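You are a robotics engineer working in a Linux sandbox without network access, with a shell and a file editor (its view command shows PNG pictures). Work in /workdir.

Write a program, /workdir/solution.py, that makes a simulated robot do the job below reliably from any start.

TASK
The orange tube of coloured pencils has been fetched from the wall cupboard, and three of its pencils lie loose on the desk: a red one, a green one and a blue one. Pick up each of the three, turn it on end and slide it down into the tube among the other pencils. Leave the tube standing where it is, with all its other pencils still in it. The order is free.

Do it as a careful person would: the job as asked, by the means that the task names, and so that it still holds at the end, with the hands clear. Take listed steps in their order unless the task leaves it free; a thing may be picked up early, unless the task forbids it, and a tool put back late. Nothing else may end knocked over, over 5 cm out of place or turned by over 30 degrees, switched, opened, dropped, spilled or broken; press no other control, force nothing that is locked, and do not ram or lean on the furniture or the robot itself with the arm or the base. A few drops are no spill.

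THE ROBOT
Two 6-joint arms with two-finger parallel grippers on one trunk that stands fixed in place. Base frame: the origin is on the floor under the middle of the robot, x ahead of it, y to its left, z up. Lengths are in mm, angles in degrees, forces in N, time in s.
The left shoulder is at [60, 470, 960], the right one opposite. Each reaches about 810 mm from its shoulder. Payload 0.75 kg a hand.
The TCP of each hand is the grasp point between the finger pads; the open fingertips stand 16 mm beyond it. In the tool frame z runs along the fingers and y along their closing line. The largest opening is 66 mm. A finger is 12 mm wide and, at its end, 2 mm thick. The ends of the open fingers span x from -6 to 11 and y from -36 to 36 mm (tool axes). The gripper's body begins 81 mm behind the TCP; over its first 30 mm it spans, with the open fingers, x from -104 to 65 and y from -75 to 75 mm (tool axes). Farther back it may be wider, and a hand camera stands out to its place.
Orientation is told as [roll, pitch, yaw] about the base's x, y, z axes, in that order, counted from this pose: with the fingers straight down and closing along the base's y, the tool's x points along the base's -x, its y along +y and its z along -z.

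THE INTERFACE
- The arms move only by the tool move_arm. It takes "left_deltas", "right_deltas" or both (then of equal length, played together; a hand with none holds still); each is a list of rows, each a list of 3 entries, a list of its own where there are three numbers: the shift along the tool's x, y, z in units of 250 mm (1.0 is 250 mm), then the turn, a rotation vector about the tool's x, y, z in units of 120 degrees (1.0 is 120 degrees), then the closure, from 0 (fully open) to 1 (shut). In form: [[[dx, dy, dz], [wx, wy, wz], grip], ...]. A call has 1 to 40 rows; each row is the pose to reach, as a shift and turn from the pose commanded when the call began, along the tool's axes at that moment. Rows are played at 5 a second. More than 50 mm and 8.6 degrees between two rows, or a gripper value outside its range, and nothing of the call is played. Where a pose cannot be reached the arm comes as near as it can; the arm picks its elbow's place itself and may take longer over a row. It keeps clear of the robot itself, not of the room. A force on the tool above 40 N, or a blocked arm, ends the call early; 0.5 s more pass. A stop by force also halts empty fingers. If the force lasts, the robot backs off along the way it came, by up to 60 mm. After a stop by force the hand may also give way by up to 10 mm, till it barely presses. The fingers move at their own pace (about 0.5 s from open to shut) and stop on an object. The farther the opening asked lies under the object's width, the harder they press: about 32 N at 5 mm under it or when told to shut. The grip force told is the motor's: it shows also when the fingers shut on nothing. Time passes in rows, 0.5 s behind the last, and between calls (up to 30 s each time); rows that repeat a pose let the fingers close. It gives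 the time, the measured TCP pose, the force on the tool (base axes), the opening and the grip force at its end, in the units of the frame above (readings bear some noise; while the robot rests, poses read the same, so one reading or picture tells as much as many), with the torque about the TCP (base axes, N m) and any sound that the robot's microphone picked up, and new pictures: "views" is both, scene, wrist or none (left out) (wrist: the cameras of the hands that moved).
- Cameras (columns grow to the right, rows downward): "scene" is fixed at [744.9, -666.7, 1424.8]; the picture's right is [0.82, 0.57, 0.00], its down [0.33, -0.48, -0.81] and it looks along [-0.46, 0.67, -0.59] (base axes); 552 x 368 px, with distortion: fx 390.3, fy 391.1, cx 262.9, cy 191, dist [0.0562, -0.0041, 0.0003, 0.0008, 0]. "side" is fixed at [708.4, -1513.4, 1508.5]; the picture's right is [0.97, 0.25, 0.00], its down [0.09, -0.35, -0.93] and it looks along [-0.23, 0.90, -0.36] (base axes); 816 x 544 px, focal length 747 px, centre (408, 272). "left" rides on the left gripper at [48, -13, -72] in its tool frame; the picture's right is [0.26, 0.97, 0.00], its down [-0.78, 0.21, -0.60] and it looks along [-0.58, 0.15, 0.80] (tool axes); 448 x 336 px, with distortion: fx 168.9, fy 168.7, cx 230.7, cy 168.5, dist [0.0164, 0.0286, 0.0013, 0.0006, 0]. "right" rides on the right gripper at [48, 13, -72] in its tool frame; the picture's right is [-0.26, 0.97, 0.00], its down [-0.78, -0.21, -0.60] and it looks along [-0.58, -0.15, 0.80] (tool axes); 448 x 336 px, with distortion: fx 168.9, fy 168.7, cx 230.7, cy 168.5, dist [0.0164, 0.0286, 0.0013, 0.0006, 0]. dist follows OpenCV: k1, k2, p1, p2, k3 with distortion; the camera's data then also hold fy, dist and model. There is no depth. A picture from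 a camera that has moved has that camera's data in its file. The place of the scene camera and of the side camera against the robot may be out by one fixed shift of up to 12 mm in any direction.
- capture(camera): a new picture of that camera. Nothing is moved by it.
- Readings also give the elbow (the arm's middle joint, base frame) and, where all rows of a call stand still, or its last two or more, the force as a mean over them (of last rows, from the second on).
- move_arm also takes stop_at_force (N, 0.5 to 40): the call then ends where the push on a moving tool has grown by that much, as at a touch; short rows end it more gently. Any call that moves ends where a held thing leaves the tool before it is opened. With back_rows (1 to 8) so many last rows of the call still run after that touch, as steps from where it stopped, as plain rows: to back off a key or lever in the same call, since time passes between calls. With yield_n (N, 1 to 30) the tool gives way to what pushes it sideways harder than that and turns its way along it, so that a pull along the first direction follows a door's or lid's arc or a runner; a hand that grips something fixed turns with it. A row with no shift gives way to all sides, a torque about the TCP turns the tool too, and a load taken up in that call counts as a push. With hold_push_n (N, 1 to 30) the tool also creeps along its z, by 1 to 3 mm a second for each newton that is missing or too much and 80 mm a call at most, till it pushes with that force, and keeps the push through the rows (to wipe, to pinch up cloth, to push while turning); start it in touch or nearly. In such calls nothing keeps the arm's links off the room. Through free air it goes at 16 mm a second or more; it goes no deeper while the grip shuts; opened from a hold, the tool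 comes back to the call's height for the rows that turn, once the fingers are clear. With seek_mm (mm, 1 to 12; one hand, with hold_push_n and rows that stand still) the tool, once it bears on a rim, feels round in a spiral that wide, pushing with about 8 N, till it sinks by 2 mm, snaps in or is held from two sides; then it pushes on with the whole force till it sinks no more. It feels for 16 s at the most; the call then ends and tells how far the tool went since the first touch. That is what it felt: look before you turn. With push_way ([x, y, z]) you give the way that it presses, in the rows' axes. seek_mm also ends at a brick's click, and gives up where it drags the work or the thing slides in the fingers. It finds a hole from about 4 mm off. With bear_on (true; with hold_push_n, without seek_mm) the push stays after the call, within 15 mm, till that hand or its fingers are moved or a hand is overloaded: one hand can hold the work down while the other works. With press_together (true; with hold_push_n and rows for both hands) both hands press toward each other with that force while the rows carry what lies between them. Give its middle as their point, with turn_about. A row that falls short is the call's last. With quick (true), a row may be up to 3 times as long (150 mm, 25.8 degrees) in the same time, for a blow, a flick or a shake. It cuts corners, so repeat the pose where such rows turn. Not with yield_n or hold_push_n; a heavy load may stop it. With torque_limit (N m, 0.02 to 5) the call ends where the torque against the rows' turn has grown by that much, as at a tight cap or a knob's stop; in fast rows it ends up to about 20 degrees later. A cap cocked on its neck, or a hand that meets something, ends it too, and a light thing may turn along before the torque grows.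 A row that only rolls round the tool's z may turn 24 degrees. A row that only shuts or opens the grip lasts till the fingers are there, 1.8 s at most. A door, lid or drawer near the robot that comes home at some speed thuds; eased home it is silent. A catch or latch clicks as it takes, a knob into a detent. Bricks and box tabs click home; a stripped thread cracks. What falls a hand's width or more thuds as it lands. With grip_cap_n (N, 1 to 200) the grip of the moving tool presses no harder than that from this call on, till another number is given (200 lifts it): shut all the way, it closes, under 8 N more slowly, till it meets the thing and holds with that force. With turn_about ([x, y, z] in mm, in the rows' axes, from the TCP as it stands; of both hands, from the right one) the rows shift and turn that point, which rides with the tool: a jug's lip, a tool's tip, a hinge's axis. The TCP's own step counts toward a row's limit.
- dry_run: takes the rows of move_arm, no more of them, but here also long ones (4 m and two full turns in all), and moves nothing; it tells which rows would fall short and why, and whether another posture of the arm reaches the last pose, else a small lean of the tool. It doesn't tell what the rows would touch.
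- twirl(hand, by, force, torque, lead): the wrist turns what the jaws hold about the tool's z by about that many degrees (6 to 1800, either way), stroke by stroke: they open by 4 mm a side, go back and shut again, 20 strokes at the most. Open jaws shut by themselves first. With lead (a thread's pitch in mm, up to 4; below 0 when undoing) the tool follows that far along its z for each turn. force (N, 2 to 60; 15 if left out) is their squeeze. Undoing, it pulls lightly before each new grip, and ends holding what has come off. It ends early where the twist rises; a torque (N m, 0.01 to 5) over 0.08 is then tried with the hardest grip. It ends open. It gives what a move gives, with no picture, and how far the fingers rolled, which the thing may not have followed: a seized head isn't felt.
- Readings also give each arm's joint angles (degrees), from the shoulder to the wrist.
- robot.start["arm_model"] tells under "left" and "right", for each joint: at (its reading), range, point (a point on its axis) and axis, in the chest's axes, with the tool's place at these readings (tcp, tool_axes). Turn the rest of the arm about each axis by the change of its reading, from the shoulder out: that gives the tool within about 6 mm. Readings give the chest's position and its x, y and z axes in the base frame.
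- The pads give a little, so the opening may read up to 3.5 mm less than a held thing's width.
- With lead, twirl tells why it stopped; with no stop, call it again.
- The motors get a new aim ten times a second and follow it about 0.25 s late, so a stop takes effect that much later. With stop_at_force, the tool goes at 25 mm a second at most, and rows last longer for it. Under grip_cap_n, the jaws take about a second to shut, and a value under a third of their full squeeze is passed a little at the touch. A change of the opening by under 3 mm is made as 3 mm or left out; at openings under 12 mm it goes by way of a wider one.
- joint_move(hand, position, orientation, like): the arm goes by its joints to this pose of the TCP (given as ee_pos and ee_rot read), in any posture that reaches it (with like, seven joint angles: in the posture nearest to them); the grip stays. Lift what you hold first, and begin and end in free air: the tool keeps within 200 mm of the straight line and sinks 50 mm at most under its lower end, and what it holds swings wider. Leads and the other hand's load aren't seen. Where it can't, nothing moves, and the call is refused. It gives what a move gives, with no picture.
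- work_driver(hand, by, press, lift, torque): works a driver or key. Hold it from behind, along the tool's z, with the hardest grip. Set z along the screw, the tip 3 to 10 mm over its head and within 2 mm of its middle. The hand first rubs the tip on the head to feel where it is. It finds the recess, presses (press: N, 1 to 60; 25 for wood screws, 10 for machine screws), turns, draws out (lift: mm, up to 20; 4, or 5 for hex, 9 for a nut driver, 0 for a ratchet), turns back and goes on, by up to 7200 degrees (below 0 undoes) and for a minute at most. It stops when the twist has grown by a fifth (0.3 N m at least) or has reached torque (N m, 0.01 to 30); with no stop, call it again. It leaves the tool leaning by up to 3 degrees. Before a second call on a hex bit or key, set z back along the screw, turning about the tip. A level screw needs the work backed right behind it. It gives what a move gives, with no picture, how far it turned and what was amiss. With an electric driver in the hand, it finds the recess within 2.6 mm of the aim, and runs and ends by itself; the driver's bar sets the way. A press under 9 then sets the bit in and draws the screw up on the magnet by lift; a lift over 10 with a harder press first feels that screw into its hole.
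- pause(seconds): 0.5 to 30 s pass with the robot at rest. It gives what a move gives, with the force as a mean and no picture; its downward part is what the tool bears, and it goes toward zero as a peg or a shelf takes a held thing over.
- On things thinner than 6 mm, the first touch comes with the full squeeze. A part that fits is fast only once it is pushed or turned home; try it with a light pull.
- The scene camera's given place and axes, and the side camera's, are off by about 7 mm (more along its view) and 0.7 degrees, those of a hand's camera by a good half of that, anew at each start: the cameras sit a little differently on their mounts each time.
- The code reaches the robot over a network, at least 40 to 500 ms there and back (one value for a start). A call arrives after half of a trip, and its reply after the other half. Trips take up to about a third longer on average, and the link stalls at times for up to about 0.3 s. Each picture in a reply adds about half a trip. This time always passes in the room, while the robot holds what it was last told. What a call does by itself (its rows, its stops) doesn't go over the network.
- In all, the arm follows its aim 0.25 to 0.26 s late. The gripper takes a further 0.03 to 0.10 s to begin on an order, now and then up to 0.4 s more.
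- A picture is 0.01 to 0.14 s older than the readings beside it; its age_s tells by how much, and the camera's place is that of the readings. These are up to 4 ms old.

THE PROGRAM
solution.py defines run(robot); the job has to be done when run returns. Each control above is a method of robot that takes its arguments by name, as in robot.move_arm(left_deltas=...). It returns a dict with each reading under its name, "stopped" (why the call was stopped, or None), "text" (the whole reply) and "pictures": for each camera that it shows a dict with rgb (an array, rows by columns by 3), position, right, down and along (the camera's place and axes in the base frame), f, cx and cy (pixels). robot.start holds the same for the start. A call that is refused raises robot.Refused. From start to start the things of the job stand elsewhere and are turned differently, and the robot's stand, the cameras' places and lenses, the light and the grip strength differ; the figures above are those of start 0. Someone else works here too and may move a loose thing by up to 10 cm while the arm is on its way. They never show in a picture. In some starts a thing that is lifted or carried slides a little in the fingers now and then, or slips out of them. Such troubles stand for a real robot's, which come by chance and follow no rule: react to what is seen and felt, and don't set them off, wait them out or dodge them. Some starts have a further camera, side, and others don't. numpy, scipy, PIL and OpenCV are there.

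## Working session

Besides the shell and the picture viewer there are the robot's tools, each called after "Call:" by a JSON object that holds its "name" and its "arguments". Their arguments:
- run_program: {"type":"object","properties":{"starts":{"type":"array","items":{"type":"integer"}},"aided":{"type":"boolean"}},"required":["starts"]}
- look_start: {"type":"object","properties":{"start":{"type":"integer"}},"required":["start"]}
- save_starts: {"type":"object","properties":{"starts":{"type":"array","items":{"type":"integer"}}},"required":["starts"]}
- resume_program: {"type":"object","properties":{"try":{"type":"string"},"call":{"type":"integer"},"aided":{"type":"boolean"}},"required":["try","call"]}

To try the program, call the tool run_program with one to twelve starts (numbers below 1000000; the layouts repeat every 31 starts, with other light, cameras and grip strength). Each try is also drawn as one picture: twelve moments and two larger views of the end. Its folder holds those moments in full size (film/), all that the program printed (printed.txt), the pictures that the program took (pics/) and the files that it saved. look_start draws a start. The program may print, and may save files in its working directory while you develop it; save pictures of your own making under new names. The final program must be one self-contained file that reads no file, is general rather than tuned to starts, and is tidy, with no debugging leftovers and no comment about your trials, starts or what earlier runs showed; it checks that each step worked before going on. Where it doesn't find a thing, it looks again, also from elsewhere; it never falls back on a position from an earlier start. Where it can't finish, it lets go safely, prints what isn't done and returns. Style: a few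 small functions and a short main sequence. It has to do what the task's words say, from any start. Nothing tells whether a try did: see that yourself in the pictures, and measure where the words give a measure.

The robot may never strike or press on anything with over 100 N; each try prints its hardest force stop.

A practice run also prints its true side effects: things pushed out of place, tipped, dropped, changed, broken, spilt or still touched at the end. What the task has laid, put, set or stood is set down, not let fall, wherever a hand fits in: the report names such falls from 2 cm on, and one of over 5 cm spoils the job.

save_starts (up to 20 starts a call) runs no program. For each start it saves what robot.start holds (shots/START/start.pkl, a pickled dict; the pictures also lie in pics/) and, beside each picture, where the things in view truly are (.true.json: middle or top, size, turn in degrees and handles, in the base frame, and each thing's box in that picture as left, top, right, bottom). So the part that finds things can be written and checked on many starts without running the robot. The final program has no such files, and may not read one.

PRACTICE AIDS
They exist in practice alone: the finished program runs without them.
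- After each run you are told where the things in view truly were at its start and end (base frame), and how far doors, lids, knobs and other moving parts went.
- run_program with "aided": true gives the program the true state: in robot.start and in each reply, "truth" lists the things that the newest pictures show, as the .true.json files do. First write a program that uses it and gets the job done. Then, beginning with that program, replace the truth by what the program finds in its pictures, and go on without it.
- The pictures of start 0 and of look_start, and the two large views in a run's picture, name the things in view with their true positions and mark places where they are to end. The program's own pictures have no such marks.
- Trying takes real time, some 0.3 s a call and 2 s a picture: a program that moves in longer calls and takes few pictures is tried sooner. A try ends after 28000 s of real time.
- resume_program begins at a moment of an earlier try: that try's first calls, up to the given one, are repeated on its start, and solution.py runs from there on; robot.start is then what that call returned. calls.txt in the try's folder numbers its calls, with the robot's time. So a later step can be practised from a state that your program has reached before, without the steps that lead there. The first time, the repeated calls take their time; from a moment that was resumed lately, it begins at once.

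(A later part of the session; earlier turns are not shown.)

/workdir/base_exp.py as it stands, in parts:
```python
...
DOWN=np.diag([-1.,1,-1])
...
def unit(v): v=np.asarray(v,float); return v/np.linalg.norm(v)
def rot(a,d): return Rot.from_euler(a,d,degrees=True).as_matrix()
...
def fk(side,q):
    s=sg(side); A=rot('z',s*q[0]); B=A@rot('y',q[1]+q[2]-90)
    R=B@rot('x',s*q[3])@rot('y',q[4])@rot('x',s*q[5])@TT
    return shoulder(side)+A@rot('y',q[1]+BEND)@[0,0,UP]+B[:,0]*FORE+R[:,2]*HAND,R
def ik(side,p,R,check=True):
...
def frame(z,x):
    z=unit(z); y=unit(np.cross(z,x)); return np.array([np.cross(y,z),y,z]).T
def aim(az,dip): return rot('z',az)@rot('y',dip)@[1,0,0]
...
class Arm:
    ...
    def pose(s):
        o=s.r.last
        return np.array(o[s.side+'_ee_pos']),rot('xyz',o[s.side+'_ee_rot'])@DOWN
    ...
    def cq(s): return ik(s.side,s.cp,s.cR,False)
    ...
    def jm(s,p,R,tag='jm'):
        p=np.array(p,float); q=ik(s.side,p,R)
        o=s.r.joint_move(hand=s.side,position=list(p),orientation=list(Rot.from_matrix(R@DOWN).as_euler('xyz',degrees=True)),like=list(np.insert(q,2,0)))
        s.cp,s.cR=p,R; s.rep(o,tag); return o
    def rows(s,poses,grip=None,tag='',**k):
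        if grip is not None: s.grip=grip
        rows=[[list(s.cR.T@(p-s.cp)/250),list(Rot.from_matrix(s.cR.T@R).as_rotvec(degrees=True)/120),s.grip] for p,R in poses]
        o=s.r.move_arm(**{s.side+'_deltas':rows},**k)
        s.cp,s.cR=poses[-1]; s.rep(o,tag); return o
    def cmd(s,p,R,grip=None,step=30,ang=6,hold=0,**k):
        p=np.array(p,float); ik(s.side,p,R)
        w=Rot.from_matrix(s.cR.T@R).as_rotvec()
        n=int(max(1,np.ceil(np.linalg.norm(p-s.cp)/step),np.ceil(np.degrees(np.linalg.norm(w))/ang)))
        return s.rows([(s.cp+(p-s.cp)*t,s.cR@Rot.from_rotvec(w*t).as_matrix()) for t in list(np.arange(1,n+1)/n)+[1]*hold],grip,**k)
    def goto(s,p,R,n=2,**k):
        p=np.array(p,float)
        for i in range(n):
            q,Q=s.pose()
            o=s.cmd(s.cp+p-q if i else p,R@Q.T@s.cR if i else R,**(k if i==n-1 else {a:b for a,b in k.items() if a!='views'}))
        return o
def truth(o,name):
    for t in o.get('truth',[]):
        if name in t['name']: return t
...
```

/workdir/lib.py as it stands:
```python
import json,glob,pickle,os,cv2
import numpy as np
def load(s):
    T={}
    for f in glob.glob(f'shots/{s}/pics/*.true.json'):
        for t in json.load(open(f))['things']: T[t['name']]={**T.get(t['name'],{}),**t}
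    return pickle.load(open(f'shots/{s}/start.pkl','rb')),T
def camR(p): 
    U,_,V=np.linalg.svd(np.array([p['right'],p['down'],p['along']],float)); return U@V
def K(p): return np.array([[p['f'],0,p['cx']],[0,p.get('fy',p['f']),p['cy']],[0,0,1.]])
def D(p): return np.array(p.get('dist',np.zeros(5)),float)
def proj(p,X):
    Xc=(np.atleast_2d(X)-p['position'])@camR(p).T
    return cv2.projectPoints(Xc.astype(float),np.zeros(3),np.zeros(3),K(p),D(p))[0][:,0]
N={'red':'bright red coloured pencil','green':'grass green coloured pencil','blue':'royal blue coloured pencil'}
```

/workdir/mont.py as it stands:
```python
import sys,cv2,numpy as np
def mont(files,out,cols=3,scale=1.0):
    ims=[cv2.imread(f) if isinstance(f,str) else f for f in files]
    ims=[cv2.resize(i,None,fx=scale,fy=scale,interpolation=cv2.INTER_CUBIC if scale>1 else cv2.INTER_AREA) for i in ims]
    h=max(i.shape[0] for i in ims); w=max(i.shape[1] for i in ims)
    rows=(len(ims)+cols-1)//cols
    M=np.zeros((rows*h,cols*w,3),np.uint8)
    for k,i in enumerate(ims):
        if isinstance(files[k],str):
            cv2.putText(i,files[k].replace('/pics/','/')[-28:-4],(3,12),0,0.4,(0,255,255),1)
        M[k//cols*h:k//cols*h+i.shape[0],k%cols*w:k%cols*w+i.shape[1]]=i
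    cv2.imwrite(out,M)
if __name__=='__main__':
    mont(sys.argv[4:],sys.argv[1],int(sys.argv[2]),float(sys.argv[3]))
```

View /workdir/v/a.png

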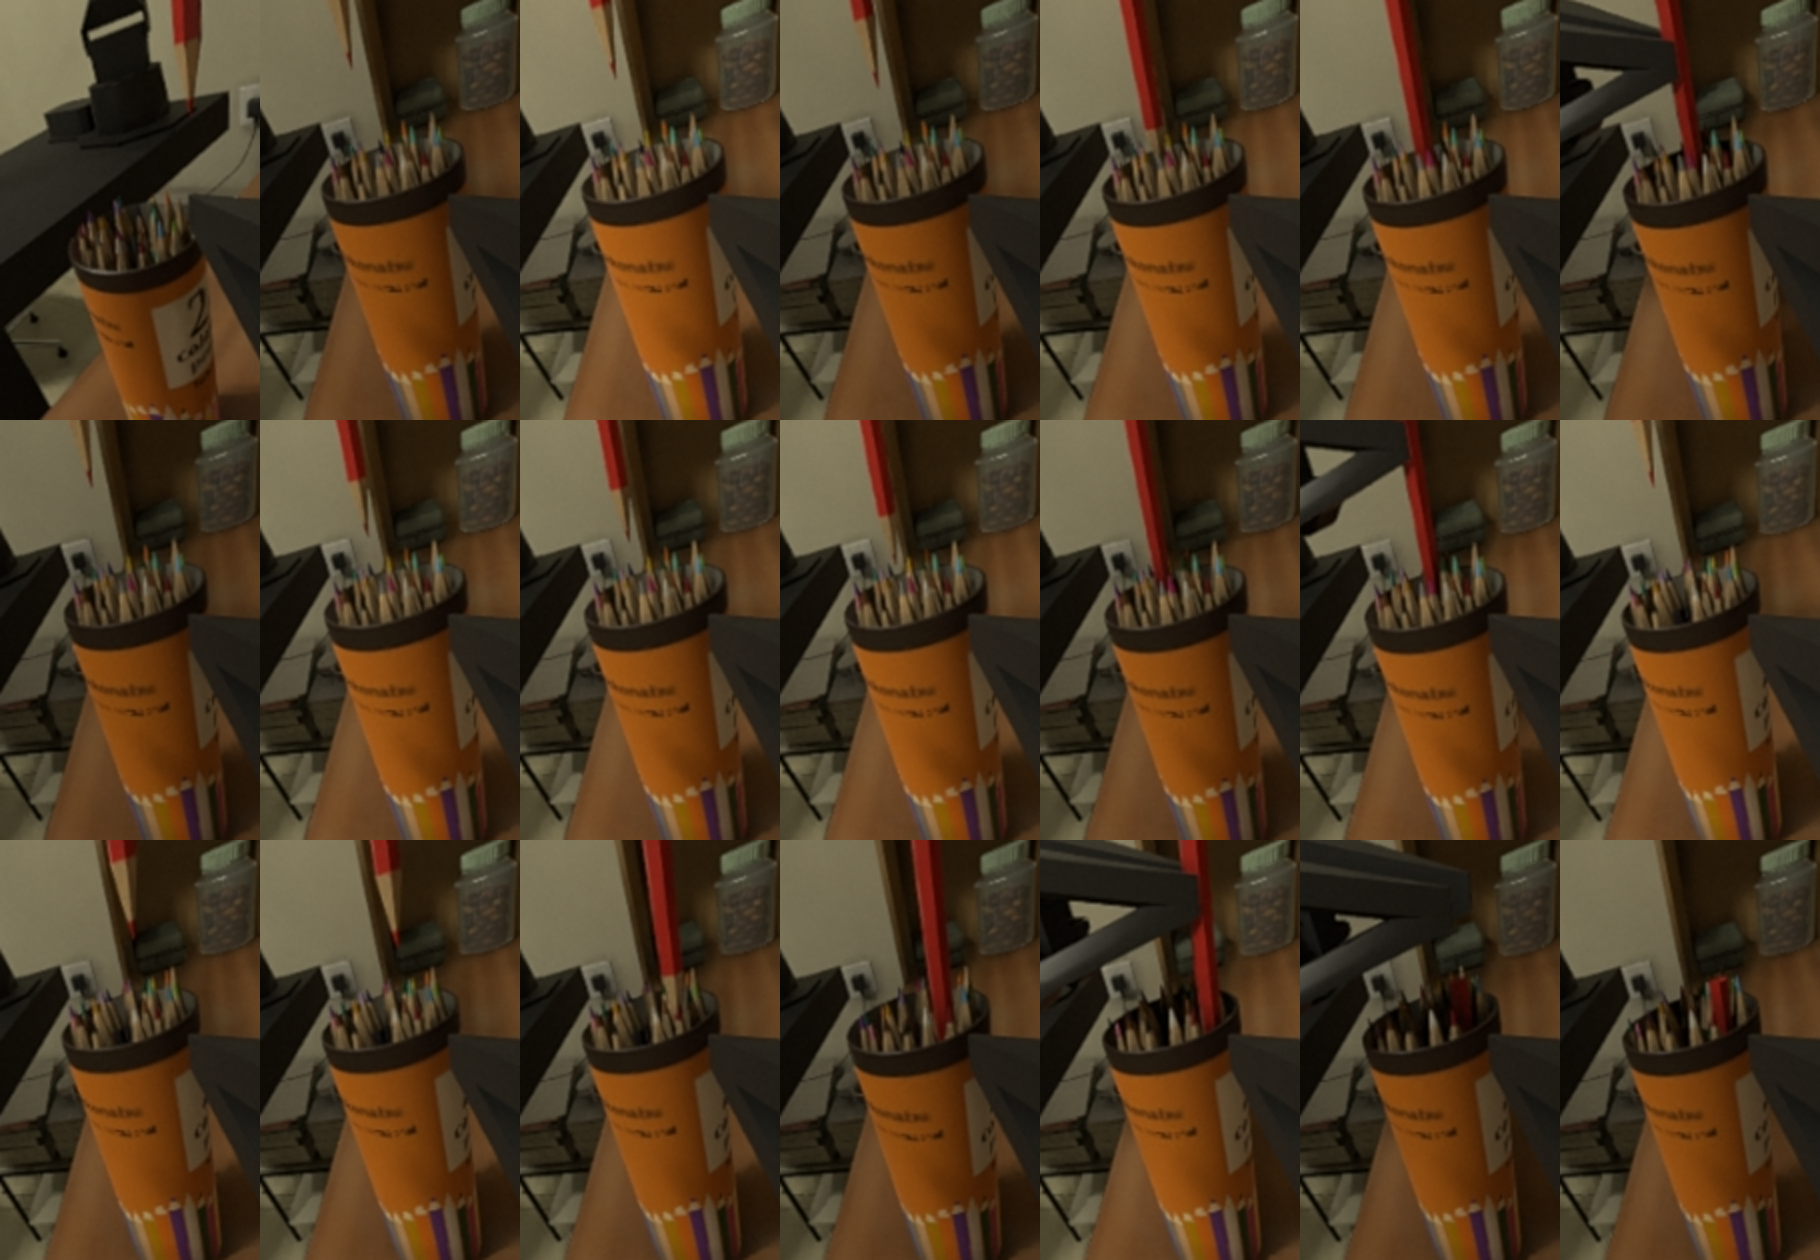

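```bash
cd /workdir && python3 -c "
from base_exp import *
def t(side,p,R):
    try: return ik(side,np.array(p,float),R).round()
    except ValueError as e: return e
for z in (1060,1100):
  Q=frame(aim(100,-20),[0,0,1]); c=np.array([385,-80,z]); print(t('right',c-Q@[48,13,-72],Q))
for a in (-90,0,90): print(t('left',[385,150,1000],rot('z',a)@DOWN))
print(t('left',[385,80,1060],frame([0,-1,0],[0,0,1])))
"
cat base_exp.py - > solution.py <<'E'
def show(o):
    t=truth(o,'pencil tube'); p=truth(o,'bright red')
    print('   tube',t['centre'],t['yaw'],t['tilt'],'red',p and (p['centre'],p['tilt'],p['foot_top_z']), 'leaning',[x['tilt'] for x in o['truth'] if 'coloured' in x['name'] and 0<x['tilt']<45])
def main(r):
    L,R=Arm(r,'left'),Arm(r,'right')
    tube=np.array([382,25,916.])
    L.jm([385,150,1000],rot('z',0)@DOWN)
    Q=frame(aim(100,-20),[0,0,1]); c=np.array([385,-100,1060])
    R.jm(c-Q@[48,13,-72],Q); r.capture(camera='right')
    Rg=rot('z',90)@DOWN
    L.jm([385,150,1000],Rg); r.capture(camera='right')
    L.jm([385,163,900],Rg)
    L.goto([385,163,790],Rg,views='wrist',grip=0.5)
    L.cmd(L.cp+[0,0,-35],L.cR,step=3,stop_at_force=6,tag='touch'); print(r.last['text'])
    o=L.cmd(L.cp,L.cR,1.0,views='wrist',tag='shut')
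    o=L.cmd(L.cp+[0,0,300],L.cR,views='wrist',tag='lift'); print(truth(o,'bright red'))
    L.jm([385,110,1160],frame([0,-1,-.3],[0,0,1])); r.capture(camera='right')
    Ri=frame(aim(-20,1),[0,0,1])
    L.jm(tube+[-12,4,210],Ri)
    az=100;Q=frame(aim(az,0),[0,0,1]); c=tube-aim(az,0)*140+[0,0,70]
    R.jm(c-Q@[48,13,-72],Q)
    L.cmd(L.cp+[0,0,-20],L.cR,views='wrist')
    o=r.capture(camera='right'); show(o); p=truth(o,'bright red')
    base=L.pose()[0]+np.r_[tube[:2]-p['centre'][:2],929-p['foot_top_z'][0]]
    for off in ([-3,11.5],[11,3],[3,-11],[-10,-5],[6,0],[0,0]):
        off=np.r_[off,0]
        L.jm(base+off+[0,0,45],Ri)
        L.cmd(base+off+[0,0,15],Ri)
        o=L.cmd(base+off+[0,0,-40],Ri,step=3,stop_at_force=4,tag=f'probe {off}'); show(r.capture(camera='right'))
        if not o['stopped']:
            o=L.cmd(base+off+[0,0,-100],Ri,step=5,stop_at_force=4,tag='on'); show(r.capture(camera='right'))
            if not off.any(): break
            L.cmd(base+off+[0,0,45],Ri,step=12)
        else: L.cmd(L.cp+[0,0,45],Ri,step=12)
    L.cmd(L.cp,L.cR,grip=0.7,hold=2);show(r.capture(camera='right'))
    L.cmd(L.cp+[0,0,80],L.cR,views='both');show(r.capture(camera='right'))
E
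```

```text
[ 41.  34.  99. 126.  83.  39.]
[ 41.  29.  98. 125.  80.  44.]
[ 45.  20.  75.  -0.  86. -45.]
[45. 20. 75. -0. 86. 45.]
[ 45.  20.  75.  -0.  86. 135.]
[ 30.  15. 111. 109.  66.  50.]
```

Call:
{"name": "run_program", "arguments": {"starts": [1], "aided": true}}

```text
start 1: the program crashed; ended at 2 s after 2 calls; force stops 0; side effects: none; picture: runs/007_start1/film.png
truly, at the start (base frame, mm): bright red coloured pencil middle [385.0, 215.0, 753.0], turned 90.0 degrees; pencil tube middle [382.0, 25.0, 833.0], turned 104.0 degrees; grass green coloured pencil middle [435.0, -154.0, 753.0], turned 90.0 degrees; royal blue coloured pencil middle [355.0, -285.0, 753.0], turned 90.0 degrees; dark purple coloured pencil middle [361.0, 24.0, 840.0], turned -177.0 degrees; teal coloured pencil middle [366.0, 39.0, 840.0], turned 138.0 degrees; lilac coloured pencil middle [372.0, 31.0, 841.0], turned 149.0 degrees; light pink coloured pencil middle [363.0, 16.0, 839.0], turned -155.0 degrees; peach coloured pencil middle [371.0, 22.0, 840.0], turned -166.0 degrees; dark brown coloured pencil middle [368.0, 9.0, 841.0], turned -132.0 degrees; lemon yellow coloured pencil middle [381.0, 46.0, 839.0], turned 93.0 degrees; ochre coloured pencil middle [376.0, 15.0, 841.0], turned -121.0 degrees; navy blue coloured pencil middle [379.0, 36.0, 839.0], turned 104.0 degrees; bright orange coloured pencil middle [389.0, 45.0, 840.0], turned 70.0 degrees; dark green coloured pencil middle [388.0, 35.0, 840.0], turned 59.0 degrees; black coloured pencil middle [375.0, 5.0, 840.0], turned -110.0 degrees
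truly, at the end (base frame, mm): bright red coloured pencil middle [385.0, 215.0, 753.0], turned 90.0 degrees; pencil tube middle [382.0, 25.0, 833.0], turned 104.0 degrees; grass green coloured pencil middle [435.0, -154.0, 753.0], turned 90.0 degrees; royal blue coloured pencil middle [355.0, -285.0, 753.0], turned 90.0 degrees; bright orange coloured pencil middle [389.0, 45.0, 840.0], turned 70.0 degrees; lemon yellow coloured pencil middle [381.0, 46.0, 839.0], turned 93.0 degrees; teal coloured pencil middle [366.0, 39.0, 840.0], turned 138.0 degrees; dark green coloured pencil middle [388.0, 35.0, 840.0], turned 59.0 degrees; navy blue coloured pencil middle [379.0, 36.0, 839.0], turned 104.0 degrees; beige coloured pencil middle [401.0, 34.0, 841.0], turned 25.0 degrees; lilac coloured pencil middle [372.0, 31.0, 841.0], turned 149.0 degrees; mint coloured pencil middle [393.0, 28.0, 841.0], turned 14.0 degrees; lime green coloured pencil middle [403.0, 26.0, 840.0], turned 3.0 degrees; dark purple coloured pencil middle [361.0, 24.0, 840.0], turned -177.0 degrees; peach coloured pencil middle [371.0, 22.0, 840.0], turned -166.0 degrees; light brown coloured pencil middle [392.0, 19.0, 839.0], turned -31.0 degrees
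1 l jm t 1.4 p [385.1 148.3 981.6] err [  0.1  -1.7 -18.4] q [45. 22. 75. -0. 86. 45.] dq [ 0.18  2.33 -0.04 -0.08  0.04  0.16] F [16.1, -14.3, 2.2] w 65.9 0.1  
Traceback (most recent call last):
  File "solution.py", line 76, in run
    try: main(r)
         ~~~~^^^
  File "solution.py", line 86, in main
    R.jm(c-Q@[48,13,-72],Q); r.capture(camera='right')
    ~~~~^^^^^^^^^^^^^^^^^^^
  File "solution.py", line 53, in jm
    o=s.r.joint_move(hand=s.side,position=list(p),orientation=list(Rot.from_matrix(R@DOWN).as_euler('xyz',degrees=True)),like=list(np.insert(q,2,0)))
  File "solution.py", line 33, in f
    o=getattr(s.r,n)(**k); s.log.append((n,k,o))
Refused: it found no way there; nothing moved
```

```bash
cd /workdir && python3 - <<'E'
s=open('base_exp.py').read()
s=s.replace("    def goto(","""    def js(s,p,R,**k):
        q0,q1=s.cq(),ik(s.side,np.array(p,float),R)
        for n in range(1,80):
            P=[fk(s.side,q0+(q1-q0)*t/n) for t in range(n+1)]
            if all(np.linalg.norm(a[0]-b[0])<40 and Rot.from_matrix(a[1].T@b[1]).magnitude()<0.14 for a,b in zip(P,P[1:])): break
        if n>40: s.rows(P[1:41]); P=P[40:]
        return s.rows(P[1:],**k)
    def goto(""")
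open('base_exp.py','w').write(s)
m=open('solution.py').read().split('def show(o)')[1]
m=m.replace("c=np.array([385,-100,1060])","c=np.array([385,-120,1060])").replace("R.jm(c-","R.js(c-").replace("L.jm([385,110,1160]","L.js([385,110,1160]").replace("L.jm(tube+[-12","L.js(tube+[-12")
open('solution.py','w').write(s+'def show(o)'+m)
E
```

```text
(no output)
```

Call:
{"name": "run_program", "arguments": {"starts": [1], "aided": true}}

```text
start 1: the program ran to its end; ended at 101 s after 61 calls; force stops 0; side effects: none; picture: runs/008_start1/film.png
truly, at the start (base frame, mm): bright red coloured pencil middle [385.0, 215.0, 753.0], turned 90.0 degrees; pencil tube middle [382.0, 25.0, 833.0], turned 104.0 degrees; grass green coloured pencil middle [435.0, -154.0, 753.0], turned 90.0 degrees; royal blue coloured pencil middle [355.0, -285.0, 753.0], turned 90.0 degrees; dark purple coloured pencil middle [361.0, 24.0, 840.0], turned -177.0 degrees; teal coloured pencil middle [366.0, 39.0, 840.0], turned 138.0 degrees; lilac coloured pencil middle [372.0, 31.0, 841.0], turned 149.0 degrees; light pink coloured pencil middle [363.0, 16.0, 839.0], turned -155.0 degrees; peach coloured pencil middle [371.0, 22.0, 840.0], turned -166.0 degrees; dark brown coloured pencil middle [368.0, 9.0, 841.0], turned -132.0 degrees; lemon yellow coloured pencil middle [381.0, 46.0, 839.0], turned 93.0 degrees; ochre coloured pencil middle [376.0, 15.0, 841.0], turned -121.0 degrees; navy blue coloured pencil middle [379.0, 36.0, 839.0], turned 104.0 degrees; bright orange coloured pencil middle [389.0, 45.0, 840.0], turned 70.0 degrees; dark green coloured pencil middle [388.0, 35.0, 840.0], turned 59.0 degrees; black coloured pencil middle [375.0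, 5.0, 840.0], turned -110.0 degrees
truly, at the end (base frame, mm): bright red coloured pencil middle [381.0, 11.0, 841.0], turned 12.0 degrees; pencil tube middle [382.0, 26.0, 833.0], turned 104.0 degrees; grass green coloured pencil middle [435.0, -154.0, 753.0], turned 90.0 degrees; royal blue coloured pencil middle [355.0, -285.0, 753.0], turned 90.0 degrees; black coloured pencil middle [375.0, 5.0, 840.0], turned -110.0 degrees; white coloured pencil middle [394.0, 7.0, 840.0], turned -68.0 degrees; dark red coloured pencil middle [399.0, 12.0, 839.0], turned -42.0 degrees; dark brown coloured pencil middle [388.0, 19.0, 841.0], turned 120.0 degrees; light pink coloured pencil middle [362.0, 17.0, 839.0], turned -154.0 degrees; sky blue coloured pencil middle [403.0, 18.0, 841.0], turned -19.0 degrees; dark purple coloured pencil middle [361.0, 24.0, 840.0], turned -177.0 degrees; light brown coloured pencil middle [398.0, 23.0, 839.0], turned -26.0 degrees; grey coloured pencil middle [388.0, 31.0, 841.0], turned -72.0 degrees; lime green coloured pencil middle [404.0, 27.0, 840.0], turned -3.0 degrees; ochre coloured pencil middle [375.0, 36.0, 841.0], turned -90.0 degrees; magenta coloured pencil middle [381.0, 34.0, 840.0], turned -88.0 degrees
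.] dq [-0.01  2.38  0.69  0.17 -0.01  0.11] F [-0.7, 0.8, -7.8] w 5.8 33.3  
47 l jm t 83.7 p [ 364.3    5.7 1089.1] err [ -0.4  -4.4 -25.8] q [  74.   17.   99. -104.   56.  -63.] dq [ 0.27  2.28  0.44  0.77  0.17 -0.42] F [1.4, -6.8, -5.4] w 5.8 33.6  
48 l  t 84.6 p [ 363.3    9.1 1080.2] err [-1.4 -1.  -4.7] q [  74.   17.  101. -108.   58.  -57.] dq [ 0.22  0.3   0.03  0.64 -0.09 -0.14] F [0.0, -2.2, 5.5] w 5.8 32.9  
49 l probe [6 0 0] t 87.1 p [ 364.     8.1 1066.4] err [-0.7 -2.  36.5] q [  73.   19.  102. -111.   59.  -54.] dq [ 0.09 -3.63 -2.27  2.84 -2.22 -6.93] F [-1.8, 0.6, -1.9] w 5.8 33.1 stopped in row 10 (left hand): the force on the tool changed by as much as was asked; the commanded pose now lies on the row's line, as far along as the tool got 
   tube [382.0, 26.0, 833.0] 104.0 0 red ([389.0, 24.0, 1015.0], 4, [927.0, 1102.0]) leaning [4, 1, 1]
51 l  t 88.6 p [ 365.8    6.5 1096.6] err [ 1.1 -3.6 21.7] q [  73.   16.   99. -104.   56.  -64.] dq [ 0.02 -1.71 -3.46  5.27 -2.34 -9.3 ] F [-1.1, -0.1, -8.7] w 5.8 32.9  
52 l jm t 89.4 p [ 361.4    6.  1096.1] err [  2.7  -4.1 -18.8] q [  74.   16.   99. -104.   57.  -63.] dq [-0.16  1.92 -0.18  0.75 -0.3  -0.51] F [4.4, -13.0, -0.6] w 5.8 32.2  
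53 l  t 90.2 p [ 360.    11.  1082.7] err [ 1.3  0.9 -2.2] q [  74.   17.  102. -107.   58.  -57.] dq [-0.19 -0.05  0.03  0.65 -0.46 -0.44] F [1.3, -1.5, 5.3] w 5.8 32.9  
54 l probe [0 0 0] t 94.7 p [ 359.1   10.6 1026.2] err [ 0.4  0.5 -3.7] q [  74.   22.  105. -112.   61.  -47.] dq [-0.02  0.18 -0.    0.62 -0.27 -0.33] F [2.2, -3.4, 5.7] w 5.8 33.3  
   tube [382.0, 26.0, 833.0] 104.0 0 red ([384.0, 27.0, 975.0], 4, [888.0, 1063.0]) leaning [4, 1]
56 l on t 97.8 p [359.4  10.1 966. ] err [ 0.7 -0.  -3.9] q [  74.   30.  107. -116.   65.  -38.] dq [-0.04  0.31 -0.19  0.55 -0.39 -0.36] F [0.6, -1.2, 5.8] w 5.8 32.7  
   tube [382.0, 26.0, 833.0] 104.0 0 red ([385.0, 27.0, 917.0], 4, [829.0, 1004.0]) leaning [4, 6]
58 l  t 99.3 p [359.6  10.4 965.4] err [ 0.9  0.3 -4.5] q [  74.   30.  107. -116.   65.  -38.] dq [-0.08  0.32 -0.13  0.56 -0.46 -0.31] F [0.77, 0.59, 4.73] w 19.5 0.1  
   tube [382.0, 26.0, 833.0] 104.0 0 red ([381.0, 11.0, 841.0], 8, [754.0, 929.0]) leaning [8, 6]
60 l  t 100.6 p [ 358.7    9.5 1023.2] err [  0.   -0.6 -26.7] q [  74.   22.  105. -111.   61.  -50.] dq [ 0.02  2.42  0.88 -0.26  0.17  0.67] F [-0.5, 0.4, -7.4] w 19.5 0.1  
   tube [382.0, 26.0, 833.0] 104.0 0 red ([381.0, 11.0, 841.0], 8, [754.0, 929.0]) leaning [8, 6]
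```

```bash
cd /workdir; cat runs/008_start1/printed.txt | tr -s ' ' | sed 's/ q \[.*\] F/ F/; s/\.0,/,/g' | cut -c1-190 | head -88; python3 -c "
import cv2,glob
from mont import mont
F=sorted(glob.glob('runs/008_start1/pics/*right.png'))
G=sorted(glob.glob('runs/008_start1/pics/*left.png'))
mont(F[1:5]+G[1:5]+F[-4:],'v/a.png',4)"
```

```text
1 l jm t 1.4 p [385.1 148.3 981.6] err [ 0.1 -1.7 -18.4] F [16.1, -14.3, 2.2] w 65.9 0.1 
2 r t 5.6 p [ 355.7 -38.6 1044.9] err [-1.9 0.9 5.4] F [1.8, 1.6, 3.3] w 65.9 0.1 
4 l jm t 7.7 p [384.5 150. 982. ] err [ -0.5 0. -18. ] F [3.5, -4.8, -3.4] w 65.9 0.1 
6 l jm t 9.0 p [383.7 162. 899.4] err [-1.3 -1. -0.6] F [0.5, -1.8, 5.5] w 65.9 0.0 
7 l t 10.4 p [384.9 163.6 789.4] err [-0.1 0.6 -0.6] F [2.5, -2.4, 5.2] w 33.0 0.1 
8 l t 11.2 p [384.9 162.9 787.2] err [-0.2 0.5 -3.4] F [3.3, -3.3, 3.9] w 33.0 0.2 
9 l touch t 14.0 p [385.1 163. 764.4] err [0. 0.6 8.8] F [-2.2, 1.7, 0.1] w 33.0 0.1 stopped in row 11 (left hand): the force on the tool changed by as much as was asked; the commanded pose 
time_s: 14.0
left_ee_pos: [385.1, 163, 764.4]
left_ee_rot: [-0.2, 0, 90.0]
left_ft_force: [-2.2, 1.7, 0.1]
left_torque: [-0.31, -0.18, 0.04]
left_width: 33.0
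left_grasp_force: 0.1
left_joint angles: [43.4, 36.2, 0, 96.3, -0.1, 47.3, 133.4]
left_elbow: [224, 314.8, 1167.0]
right_ee_pos: [357.1, -39.3, 1042.3]
right_ee_rot: [179.8, 69.9, 100.3]
right_ft_force: [-2.8, -1.1, 2.0]
right_torque: [-0.43, 0.02, -0.23]
right_width: 65.9
right_grasp_force: 0.1
right_joint angles: [36.6, 30.5, 0, 105.3, 122.5, 87.6, 38.7]
right_elbow: [223, -349, 1187.9]
left joints allow a turn about the tool's z of: [300, -40.0]
chest position: [-0, -0.1, 960.1]
chest axes: [[1, 0, 0.0], [0, 1, 0.0], [0, 0, 1.0]]
stopped in row 11 (left hand): the force on the tool changed by as much as was asked; the commanded pose now lies on the row's line, as far along as the tool got
10 l shut t 15.0 p [384.7 162.1 764.4] err [-0.4 -0.3 8.8] F [2.73, -3.02, 0.4] w 6.4 33.1 
11 l lift t 17.6 p [ 384.9 161.7 1052.5] err [-0.2 -0.7 -3.1] F [0.2, 0.3, -7.0] w 6.4 32.8 
{'name': 'bright red coloured pencil', 'centre': [383, 216, 1043.0], 'size': [7, 8, 175.0], 'yaw': 169, 'tilt': 90, 'foot_top_z': [1039, 1046.0]}
12 l t 20.6 p [ 389.3 107.8 1161.1] err [ 4.3 -2.2 1.1] F [14.9, -7.9, 3.7] w 5.8 33.4 
14 l t 29.4 p [ 379.7 44.5 1133.4] err [ 0.1 3.4 15.5] F [0, -1.6, 5.9] w 5.8 33.0 
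15 l t 30.4 p [ 370. 31.7 1140.4] err [ 0. 2.7 14.4] F [0.6, 4.7, 1.9] w 5.8 33.3 
16 r t 31.6 p [377.9 -44.2 948.7] err [-3.1 0. 10.7] F [-10.3, -7.3, 3.1] w 65.9 0.1 
17 l t 32.4 p [ 369.7 31.1 1121.9] err [-0.3 2.1 15.9] F [1.4, -1.8, 5.3] w 5.8 33.4 
 tube [382, 25, 833.0] 104.0 0 red ([393, 46, 1069.0], 5, [981, 1156.0]) leaning [5]
19 l jm t 33.4 p [ 356.8 22.9 1108.9] err [ 1.1 1.3 -6. ] F [-1.7, 10, 0.9] w 5.8 32.8 
20 l t 34.2 p [ 356.9 23.1 1081.8] err [ 1.2 1.5 -3.1] F [0.8, -0.5, 5.2] w 5.8 33.0 
21 l probe [-3. 11.5 0. ] t 38.6 p [ 356.4 20.6 1026. ] err [ 0.7 -1. -3.9] F [1.4, -2.2, 5.7] w 5.8 33.3 
 tube [382, 25, 833.0] 104.0 0 red ([381, 37, 975.0], 5, [888, 1063.0]) leaning [5]
23 l on t 41.7 p [356.1 22.2 966.8] err [ 0.4 0.6 -3.1] F [1.9, -3.1, 5.8] w 5.8 32.6 
 tube [382, 25, 833.0] 104.0 0 red ([381, 39, 918.0], 4, [830, 1005.0]) leaning [4]
25 l t 45.2 p [ 356.1 16.9 1090.6] err [ 0.4 -4.7 -24.3] F [0.2, -0.7, -8.7] w 5.8 33.4 
26 l jm t 46.1 p [ 368.3 14.5 1105.9] err [-1.4 1.4 -9. ] F [-5.9, 12.9, -1.1] w 5.8 33.4 
27 l t 46.9 p [ 369.1 11.5 1082.5] err [-0.6 -1.6 -2.4] F [0.2, -2.3, 5.3] w 5.8 33.4 
28 l probe [11 3 0] t 51.3 p [ 370. 12.3 1026.1] err [ 0.3 -0.8 -3.8] F [1.7, -2.4, 5.0] w 5.8 32.7 
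 tube [382, 25, 833.0] 104.0 0 red ([395, 29, 975.0], 4, [888, 1063.0]) leaning [4]
30 l on t 54.4 p [370.1 13.4 965.9] err [ 0.4 0.3 -4. ] F [0.8, -1.7, 4.4] w 5.8 32.7 
 tube [385, 26, 834.0] 104.0 2 red ([395, 30, 917.0], 4, [829, 1004.0]) leaning [4, 2, 2, 2, 2, 2, 2, 2, 2, 2, 2, 2, 2]
32 l t 57.8 p [ 369.8 9.9 1086.8] err [ 0.1 -3.2 -28.1] F [-0.7, -0.9, -8.5] w 5.8 33.0 
33 l jm t 58.6 p [ 363. 0.2 1105.1] err [ 1.3 1.1 -9.8] F [-1.7, 13.5, -0.9] w 5.8 32.6 
34 l t 59.4 p [ 363.1 -0.7 1080.1] err [ 1.4 0.2 -4.8] F [1.3, -1.7, 4.8] w 5.8 32.9 
35 l probe [ 3 -11 0] t 63.8 p [ 362.2 -0. 1027. ] err [ 0.5 0.9 -2.9] F [2.2, -2.1, 6.2] w 5.8 33.2 
 tube [382, 25, 833.0] 104.0 0 red ([387, 16, 976.0], 4, [888, 1063.0]) leaning [4, 1, 9, 10, 6, 1, 7, 6]
37 l on t 67.0 p [362.3 -0.6 965.7] err [ 0.6 0.3 -4.2] F [1.6, -2.3, 5.5] w 5.8 33.0 
 tube [382, 26, 833.0] 104.0 0 red ([387, 16, 916.0], 4, [829, 1004.0]) leaning [4, 7, 4, 3, 3, 4]
39 l t 70.3 p [ 362.1 -5. 1086.8] err [ 0.4 -4.1 -28.1] F [-0.6, -0.5, -8.4] w 5.8 32.9 
40 l jm t 71.2 p [ 352.1 -0.6 1092.8] err [ 3.4 -5.7 -22.1] F [5.4, -15.3, -2.3] w 5.8 33.0 
41 l t 72.0 p [ 350.3 5. 1081.6] err [ 1.6 -0.1 -3.3] F [2.1, -2.4, 5.3] w 5.8 33.1 
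42 l probe [-10 -5 0] t 76.3 p [ 349.6 4.6 1026.9] err [ 0.9 -0.5 -3. ] F [1, -1.6, 6.1] w 5.8 33.1 
 tube [382, 26, 833.0] 104.0 0 red ([374, 21, 975.0], 4, [888, 1063.0]) leaning [4]
44 l on t 79.5 p [349.7 5.5 966. ] err [ 1. 0.4 -3.9] F [2.4, -2.2, 4.1] w 5.8 33.3 
 tube [382, 26, 833.0] 104.0 0 red ([375, 22, 917.0], 4, [829, 1004.0]) leaning [4]
46 l t 82.9 p [ 349.9 1.2 1088. ] err [ 1.2 -3.9 -26.9] F [-0.7, 0.8, -7.8] w 5.8 33.3 
47 l jm t 83.7 p [ 364.3 5.7 1089.1] err [ -0.4 -4.4 -25.8] F [1.4, -6.8, -5.4] w 5.8 33.6 
48 l t 84.6 p [ 363.3 9.1 1080.2] err [-1.4 -1. -4.7] F [0, -2.2, 5.5] w 5.8 32.9 
49 l probe [6 0 0] t 87.1 p [ 364. 8.1 1066.4] err [-0.7 -2. 36.5] F [-1.8, 0.6, -1.9] w 5.8 33.1 stopped in row 10 (left hand): the force on the tool changed by as much as was asked; the co
 tube [382, 26, 833.0] 104.0 0 red ([389, 24, 1015.0], 4, [927, 1102.0]) leaning [4, 1, 1]
51 l t 88.6 p [ 365.8 6.5 1096.6] err [ 1.1 -3.6 21.7] F [-1.1, -0.1, -8.7] w 5.8 32.9 
52 l jm t 89.4 p [ 361.4 6. 1096.1] err [ 2.7 -4.1 -18.8] F [4.4, -13, -0.6] w 5.8 32.2 
53 l t 90.2 p [ 360. 11. 1082.7] err [ 1.3 0.9 -2.2] F [1.3, -1.5, 5.3] w 5.8 32.9 
54 l probe [0 0 0] t 94.7 p [ 359.1 10.6 1026.2] err [ 0.4 0.5 -3.7] F [2.2, -3.4, 5.7] w 5.8 33.3 
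 tube [382, 26, 833.0] 104.0 0 red ([384, 27, 975.0], 4, [888, 1063.0]) leaning [4, 1]
56 l on t 97.8 p [359.4 10.1 966. ] err [ 0.7 -0. -3.9] F [0.6, -1.2, 5.8] w 5.8 32.7 
 tube [382, 26, 833.0] 104.0 0 red ([385, 27, 917.0], 4, [829, 1004.0]) leaning [4, 6]
58 l t 99.3 p [359.6 10.4 965.4] err [ 0.9 0.3 -4.5] F [0.77, 0.59, 4.73] w 19.5 0.1 
 tube [382, 26, 833.0] 104.0 0 red ([381, 11, 841.0], 8, [754, 929.0]) leaning [8, 6]
60 l t 100.6 p [ 358.7 9.5 1023.2] err [ 0. -0.6 -26.7] F [-0.5, 0.4, -7.4] w 19.5 0.1 
 tube [382, 26, 833.0] 104.0 0 red ([381, 11, 841.0], 8, [754, 929.0]) leaning [8, 6]
```

View /workdir/v/a.png

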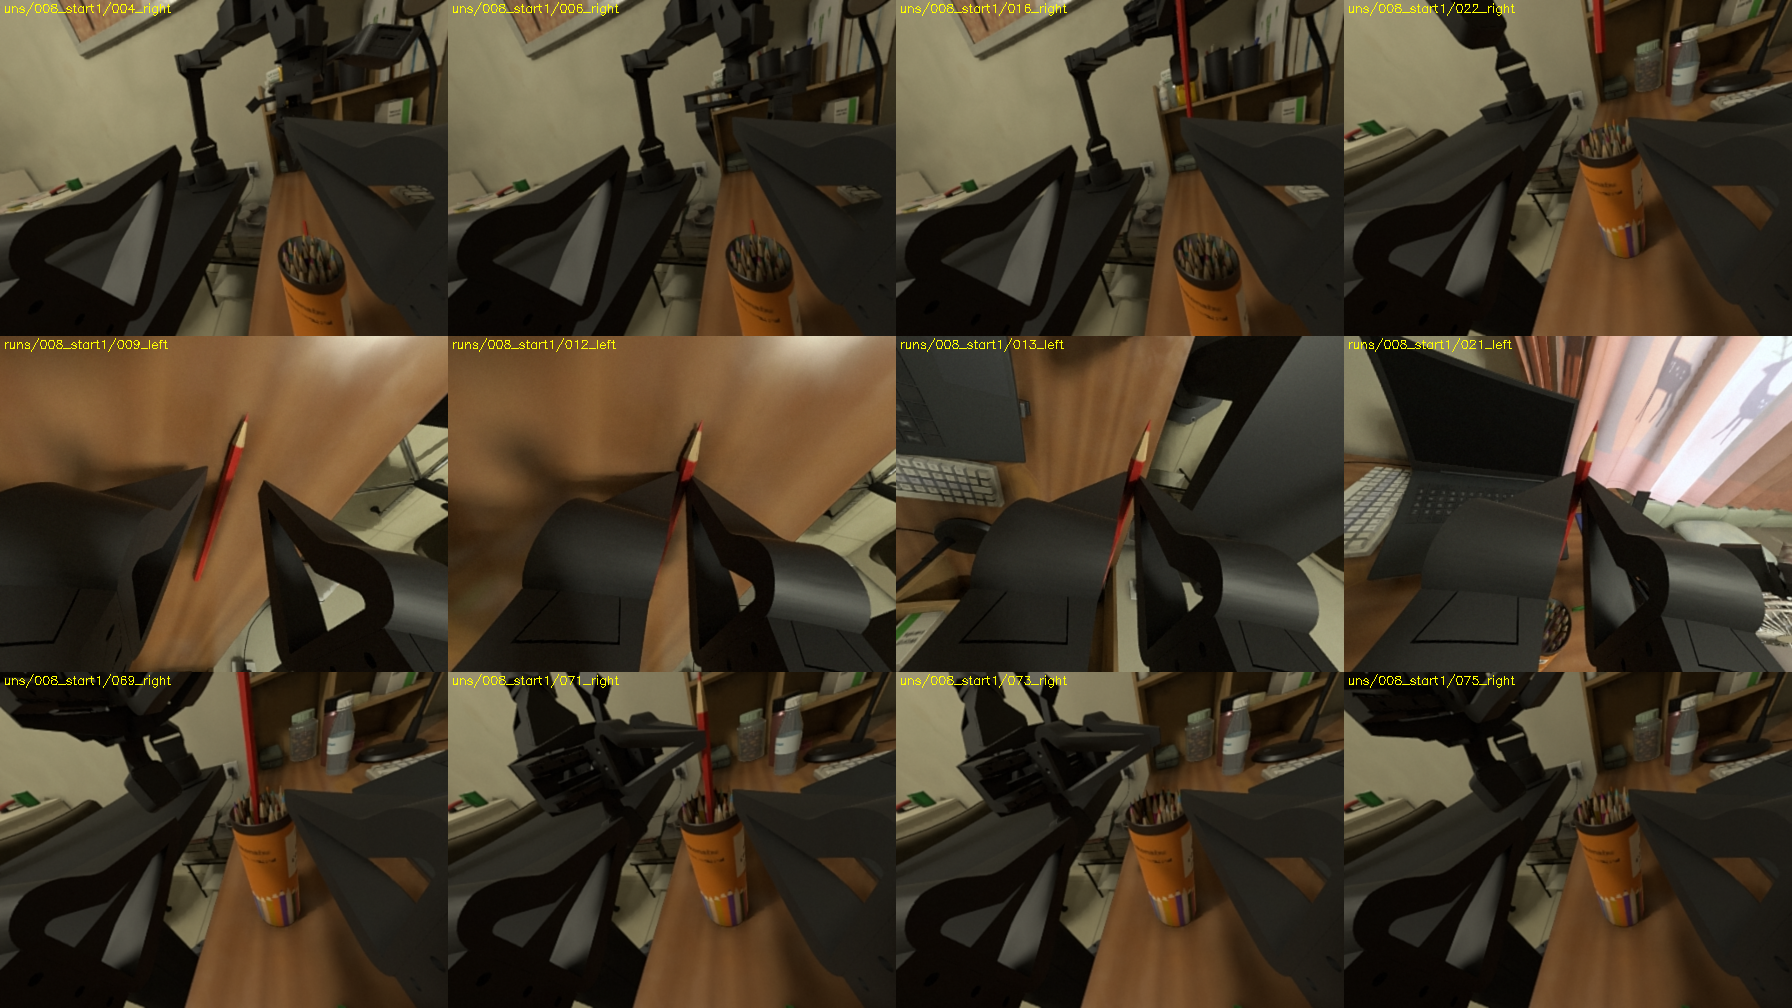

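```bash
cd /workdir && cat > t2.py <<'E'
from lib import *
from base_exp import *
from mont import mont
L=pickle.load(open('runs/008_start1/log.pkl','rb'))
def rect(p,O,U,V,ur,vr,s=2.2,g=0.55):
    us=np.arange(ur[0],ur[1],1/s); vs=np.arange(vr[0],vr[1],1/s)
    X=O+us[None,:,None]*U+vs[:,None,None]*V
    m=proj(p,X.reshape(-1,3)).reshape(len(vs),len(us),2).astype(np.float32)
    im=cv2.remap(p['rgb'][...,::-1].copy(),m,None,cv2.INTER_CUBIC); im=(255*(im/255.)**g).astype(np.uint8)
    for u in range(-300,300,20):
        for v in range(-300,300,20):
            cv2.circle(im,(int((u-ur[0])*s),int((v-vr[0])*s)),2 if u%100==0 and v%100==0 else 0,(0,255,255),-1)
    return im
ims=[]
for i,j,ax in ((3,2,0),(5,4,1)):
    o=L[j][2]; P=np.array(o['left_ee_pos']); R=rot('xyz',o['left_ee_rot'])@DOWN
    ims.append(rect(L[i][2]['pictures']['right'],P,R[:,ax],R[:,2],(-130,130),(-230,40)))
o=L[56][2]; P=np.array(o['left_ee_pos']); R=rot('xyz',o['left_ee_rot'])@DOWN
ims.append(rect(L[57][2]['pictures']['right'],P+[0,20,0],R[:,0],R[:,2],(-130,130),(-210,60)))
p=L[18][2]['pictures']['right']; v=unit(np.r_[np.array([382,25])-p['position'][:2],0])
ims.append(rect(p,np.array([382,25,916.]),np.cross(v,[0,0,1]),np.array([0,0,-1.]),(-130,130),(-60,210)))
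ims.append(rect(p,np.array([382,25,916.])-29*v,np.cross(v,[0,0,1]),np.array([0,0,-1.]),(-130,130),(-60,210)))
p=L[8][2]['pictures']['left']
ims.append(rect(p,np.array([385,215,754.]),np.array([1,0,0.]),np.array([0,-1.,0]),(-130,130),(-135,135),g=1))
mont(ims,'v/a.png',3)
E
python3 t2.py
```

```text
(no output)
```

View /workdir/v/a.png

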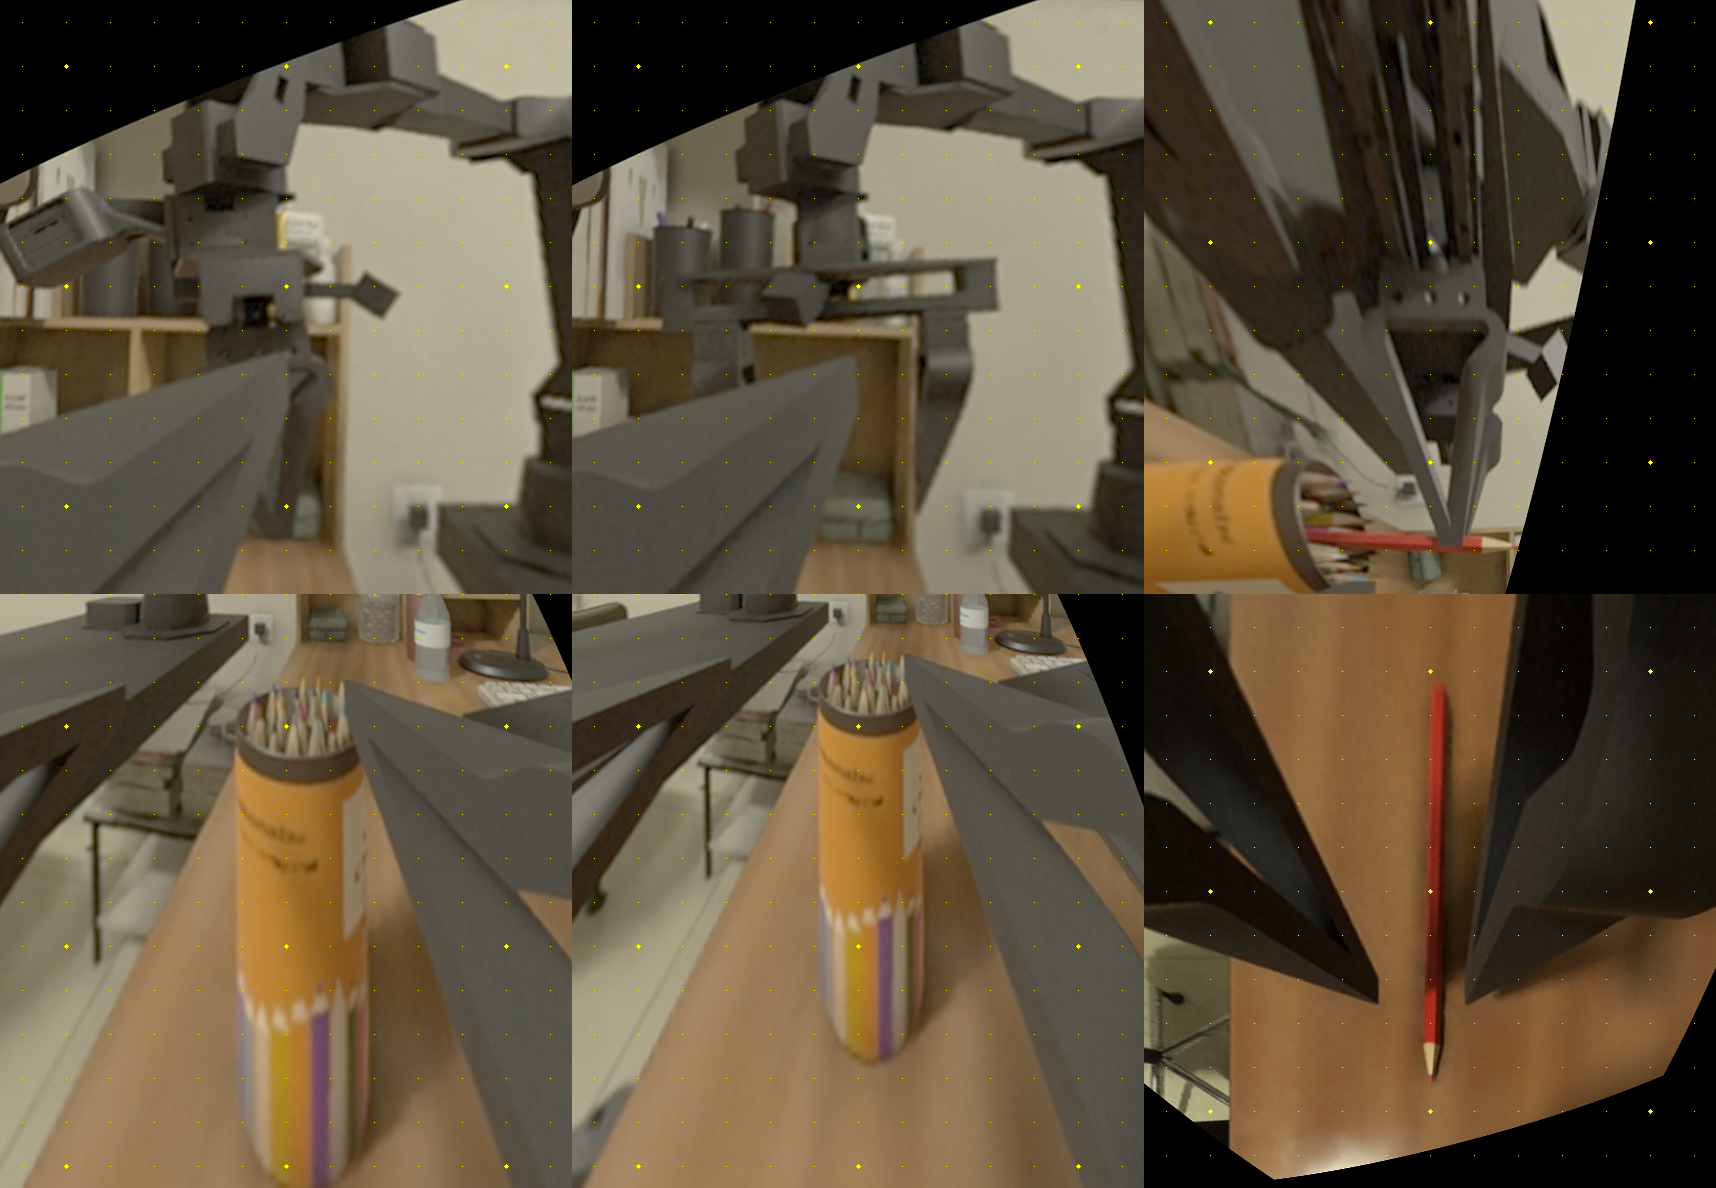

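```bash
cd /workdir && cat > t3.py <<'E'
from lib import *
np.set_printoptions(precision=1,suppress=True)
d,T=load(0)
def ray(p,u):
    n=cv2.undistortPoints(np.array([[u]],float),K(p),D(p))[0,0]; v=np.r_[n,1]@camR(p); return p['position'],v/np.linalg.norm(v)
def tri(*a):
    A=np.zeros((3,3));b=np.zeros(3)
    for p,u in a:
        o,v=ray(p,u); M=np.eye(3)-np.outer(v,v); A+=M;b+=M@o
    return np.linalg.solve(A,b)
S,I=d['pictures']['scene'],d['pictures']['side']
print('stand far-left front top',tri((S,(364,95)),(I,(416,218))))
print('pole foot',tri((S,(135,137)),(I,(203,274))))
print('bottle top',tri((S,(466,112)),(I,(563,206))))
print('laptop corner',tri((S,(372,280)),(I,(532,340))))
def onz(p,u,z):
    o,v=ray(p,u); return o+v*(z-o[2])/v[2]
for u in [(236,433),(15,400),(416,218)]: print(onz(I,u,833))
print('desk corner',onz(I,(392,452),750), onz(I,(470,243),750))
d4,_=load(4); print('lamp head',tri((d4['pictures']['scene'],(1595-1104,68)),(I,(606,110))))
print('screen top',tri((d4['pictures']['scene'],(1653-1104,95)),(I,(662,163))))
from mont import mont
def rect(p,s=0.6):
    xs=np.arange(700,200,-1/s); ys=np.arange(550,-550,-1/s)
    X=np.stack(np.broadcast_arrays(xs[:,None],ys[None],754.),-1)
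    m=proj(p,X.reshape(-1,3)).reshape(len(xs),len(ys),2).astype(np.float32)
    return cv2.remap(p['rgb'][...,::-1].copy(),m,None,cv2.INTER_CUBIC)
mont([rect(load(s)[0]['pictures']['scene'],0.42) for s in (0,3,5,7,9,13,15,18,20,23,27,28,30,35,36,37,21,24,33,39)],'v/a.png',4)
E
python3 t3.py
```

```text
stand far-left front top [  15.6 1349.9  590.9]
pole foot [-194.2   -4.   848.1]
bottle top [620.8 581.4 917.1]
laptop corner [ 615.  -102.4  817.4]
[ 183.3 -587.8  833. ]
[-234.8 -590.6  833. ]
[180.2 628.2 833. ]
desk corner [ 407.4 -459.9  750. ] [342.7 675.3 750. ]
lamp head [ 708.3  153.1 1249.5]
screen top [ 864.5  334.5 1123.5]
```

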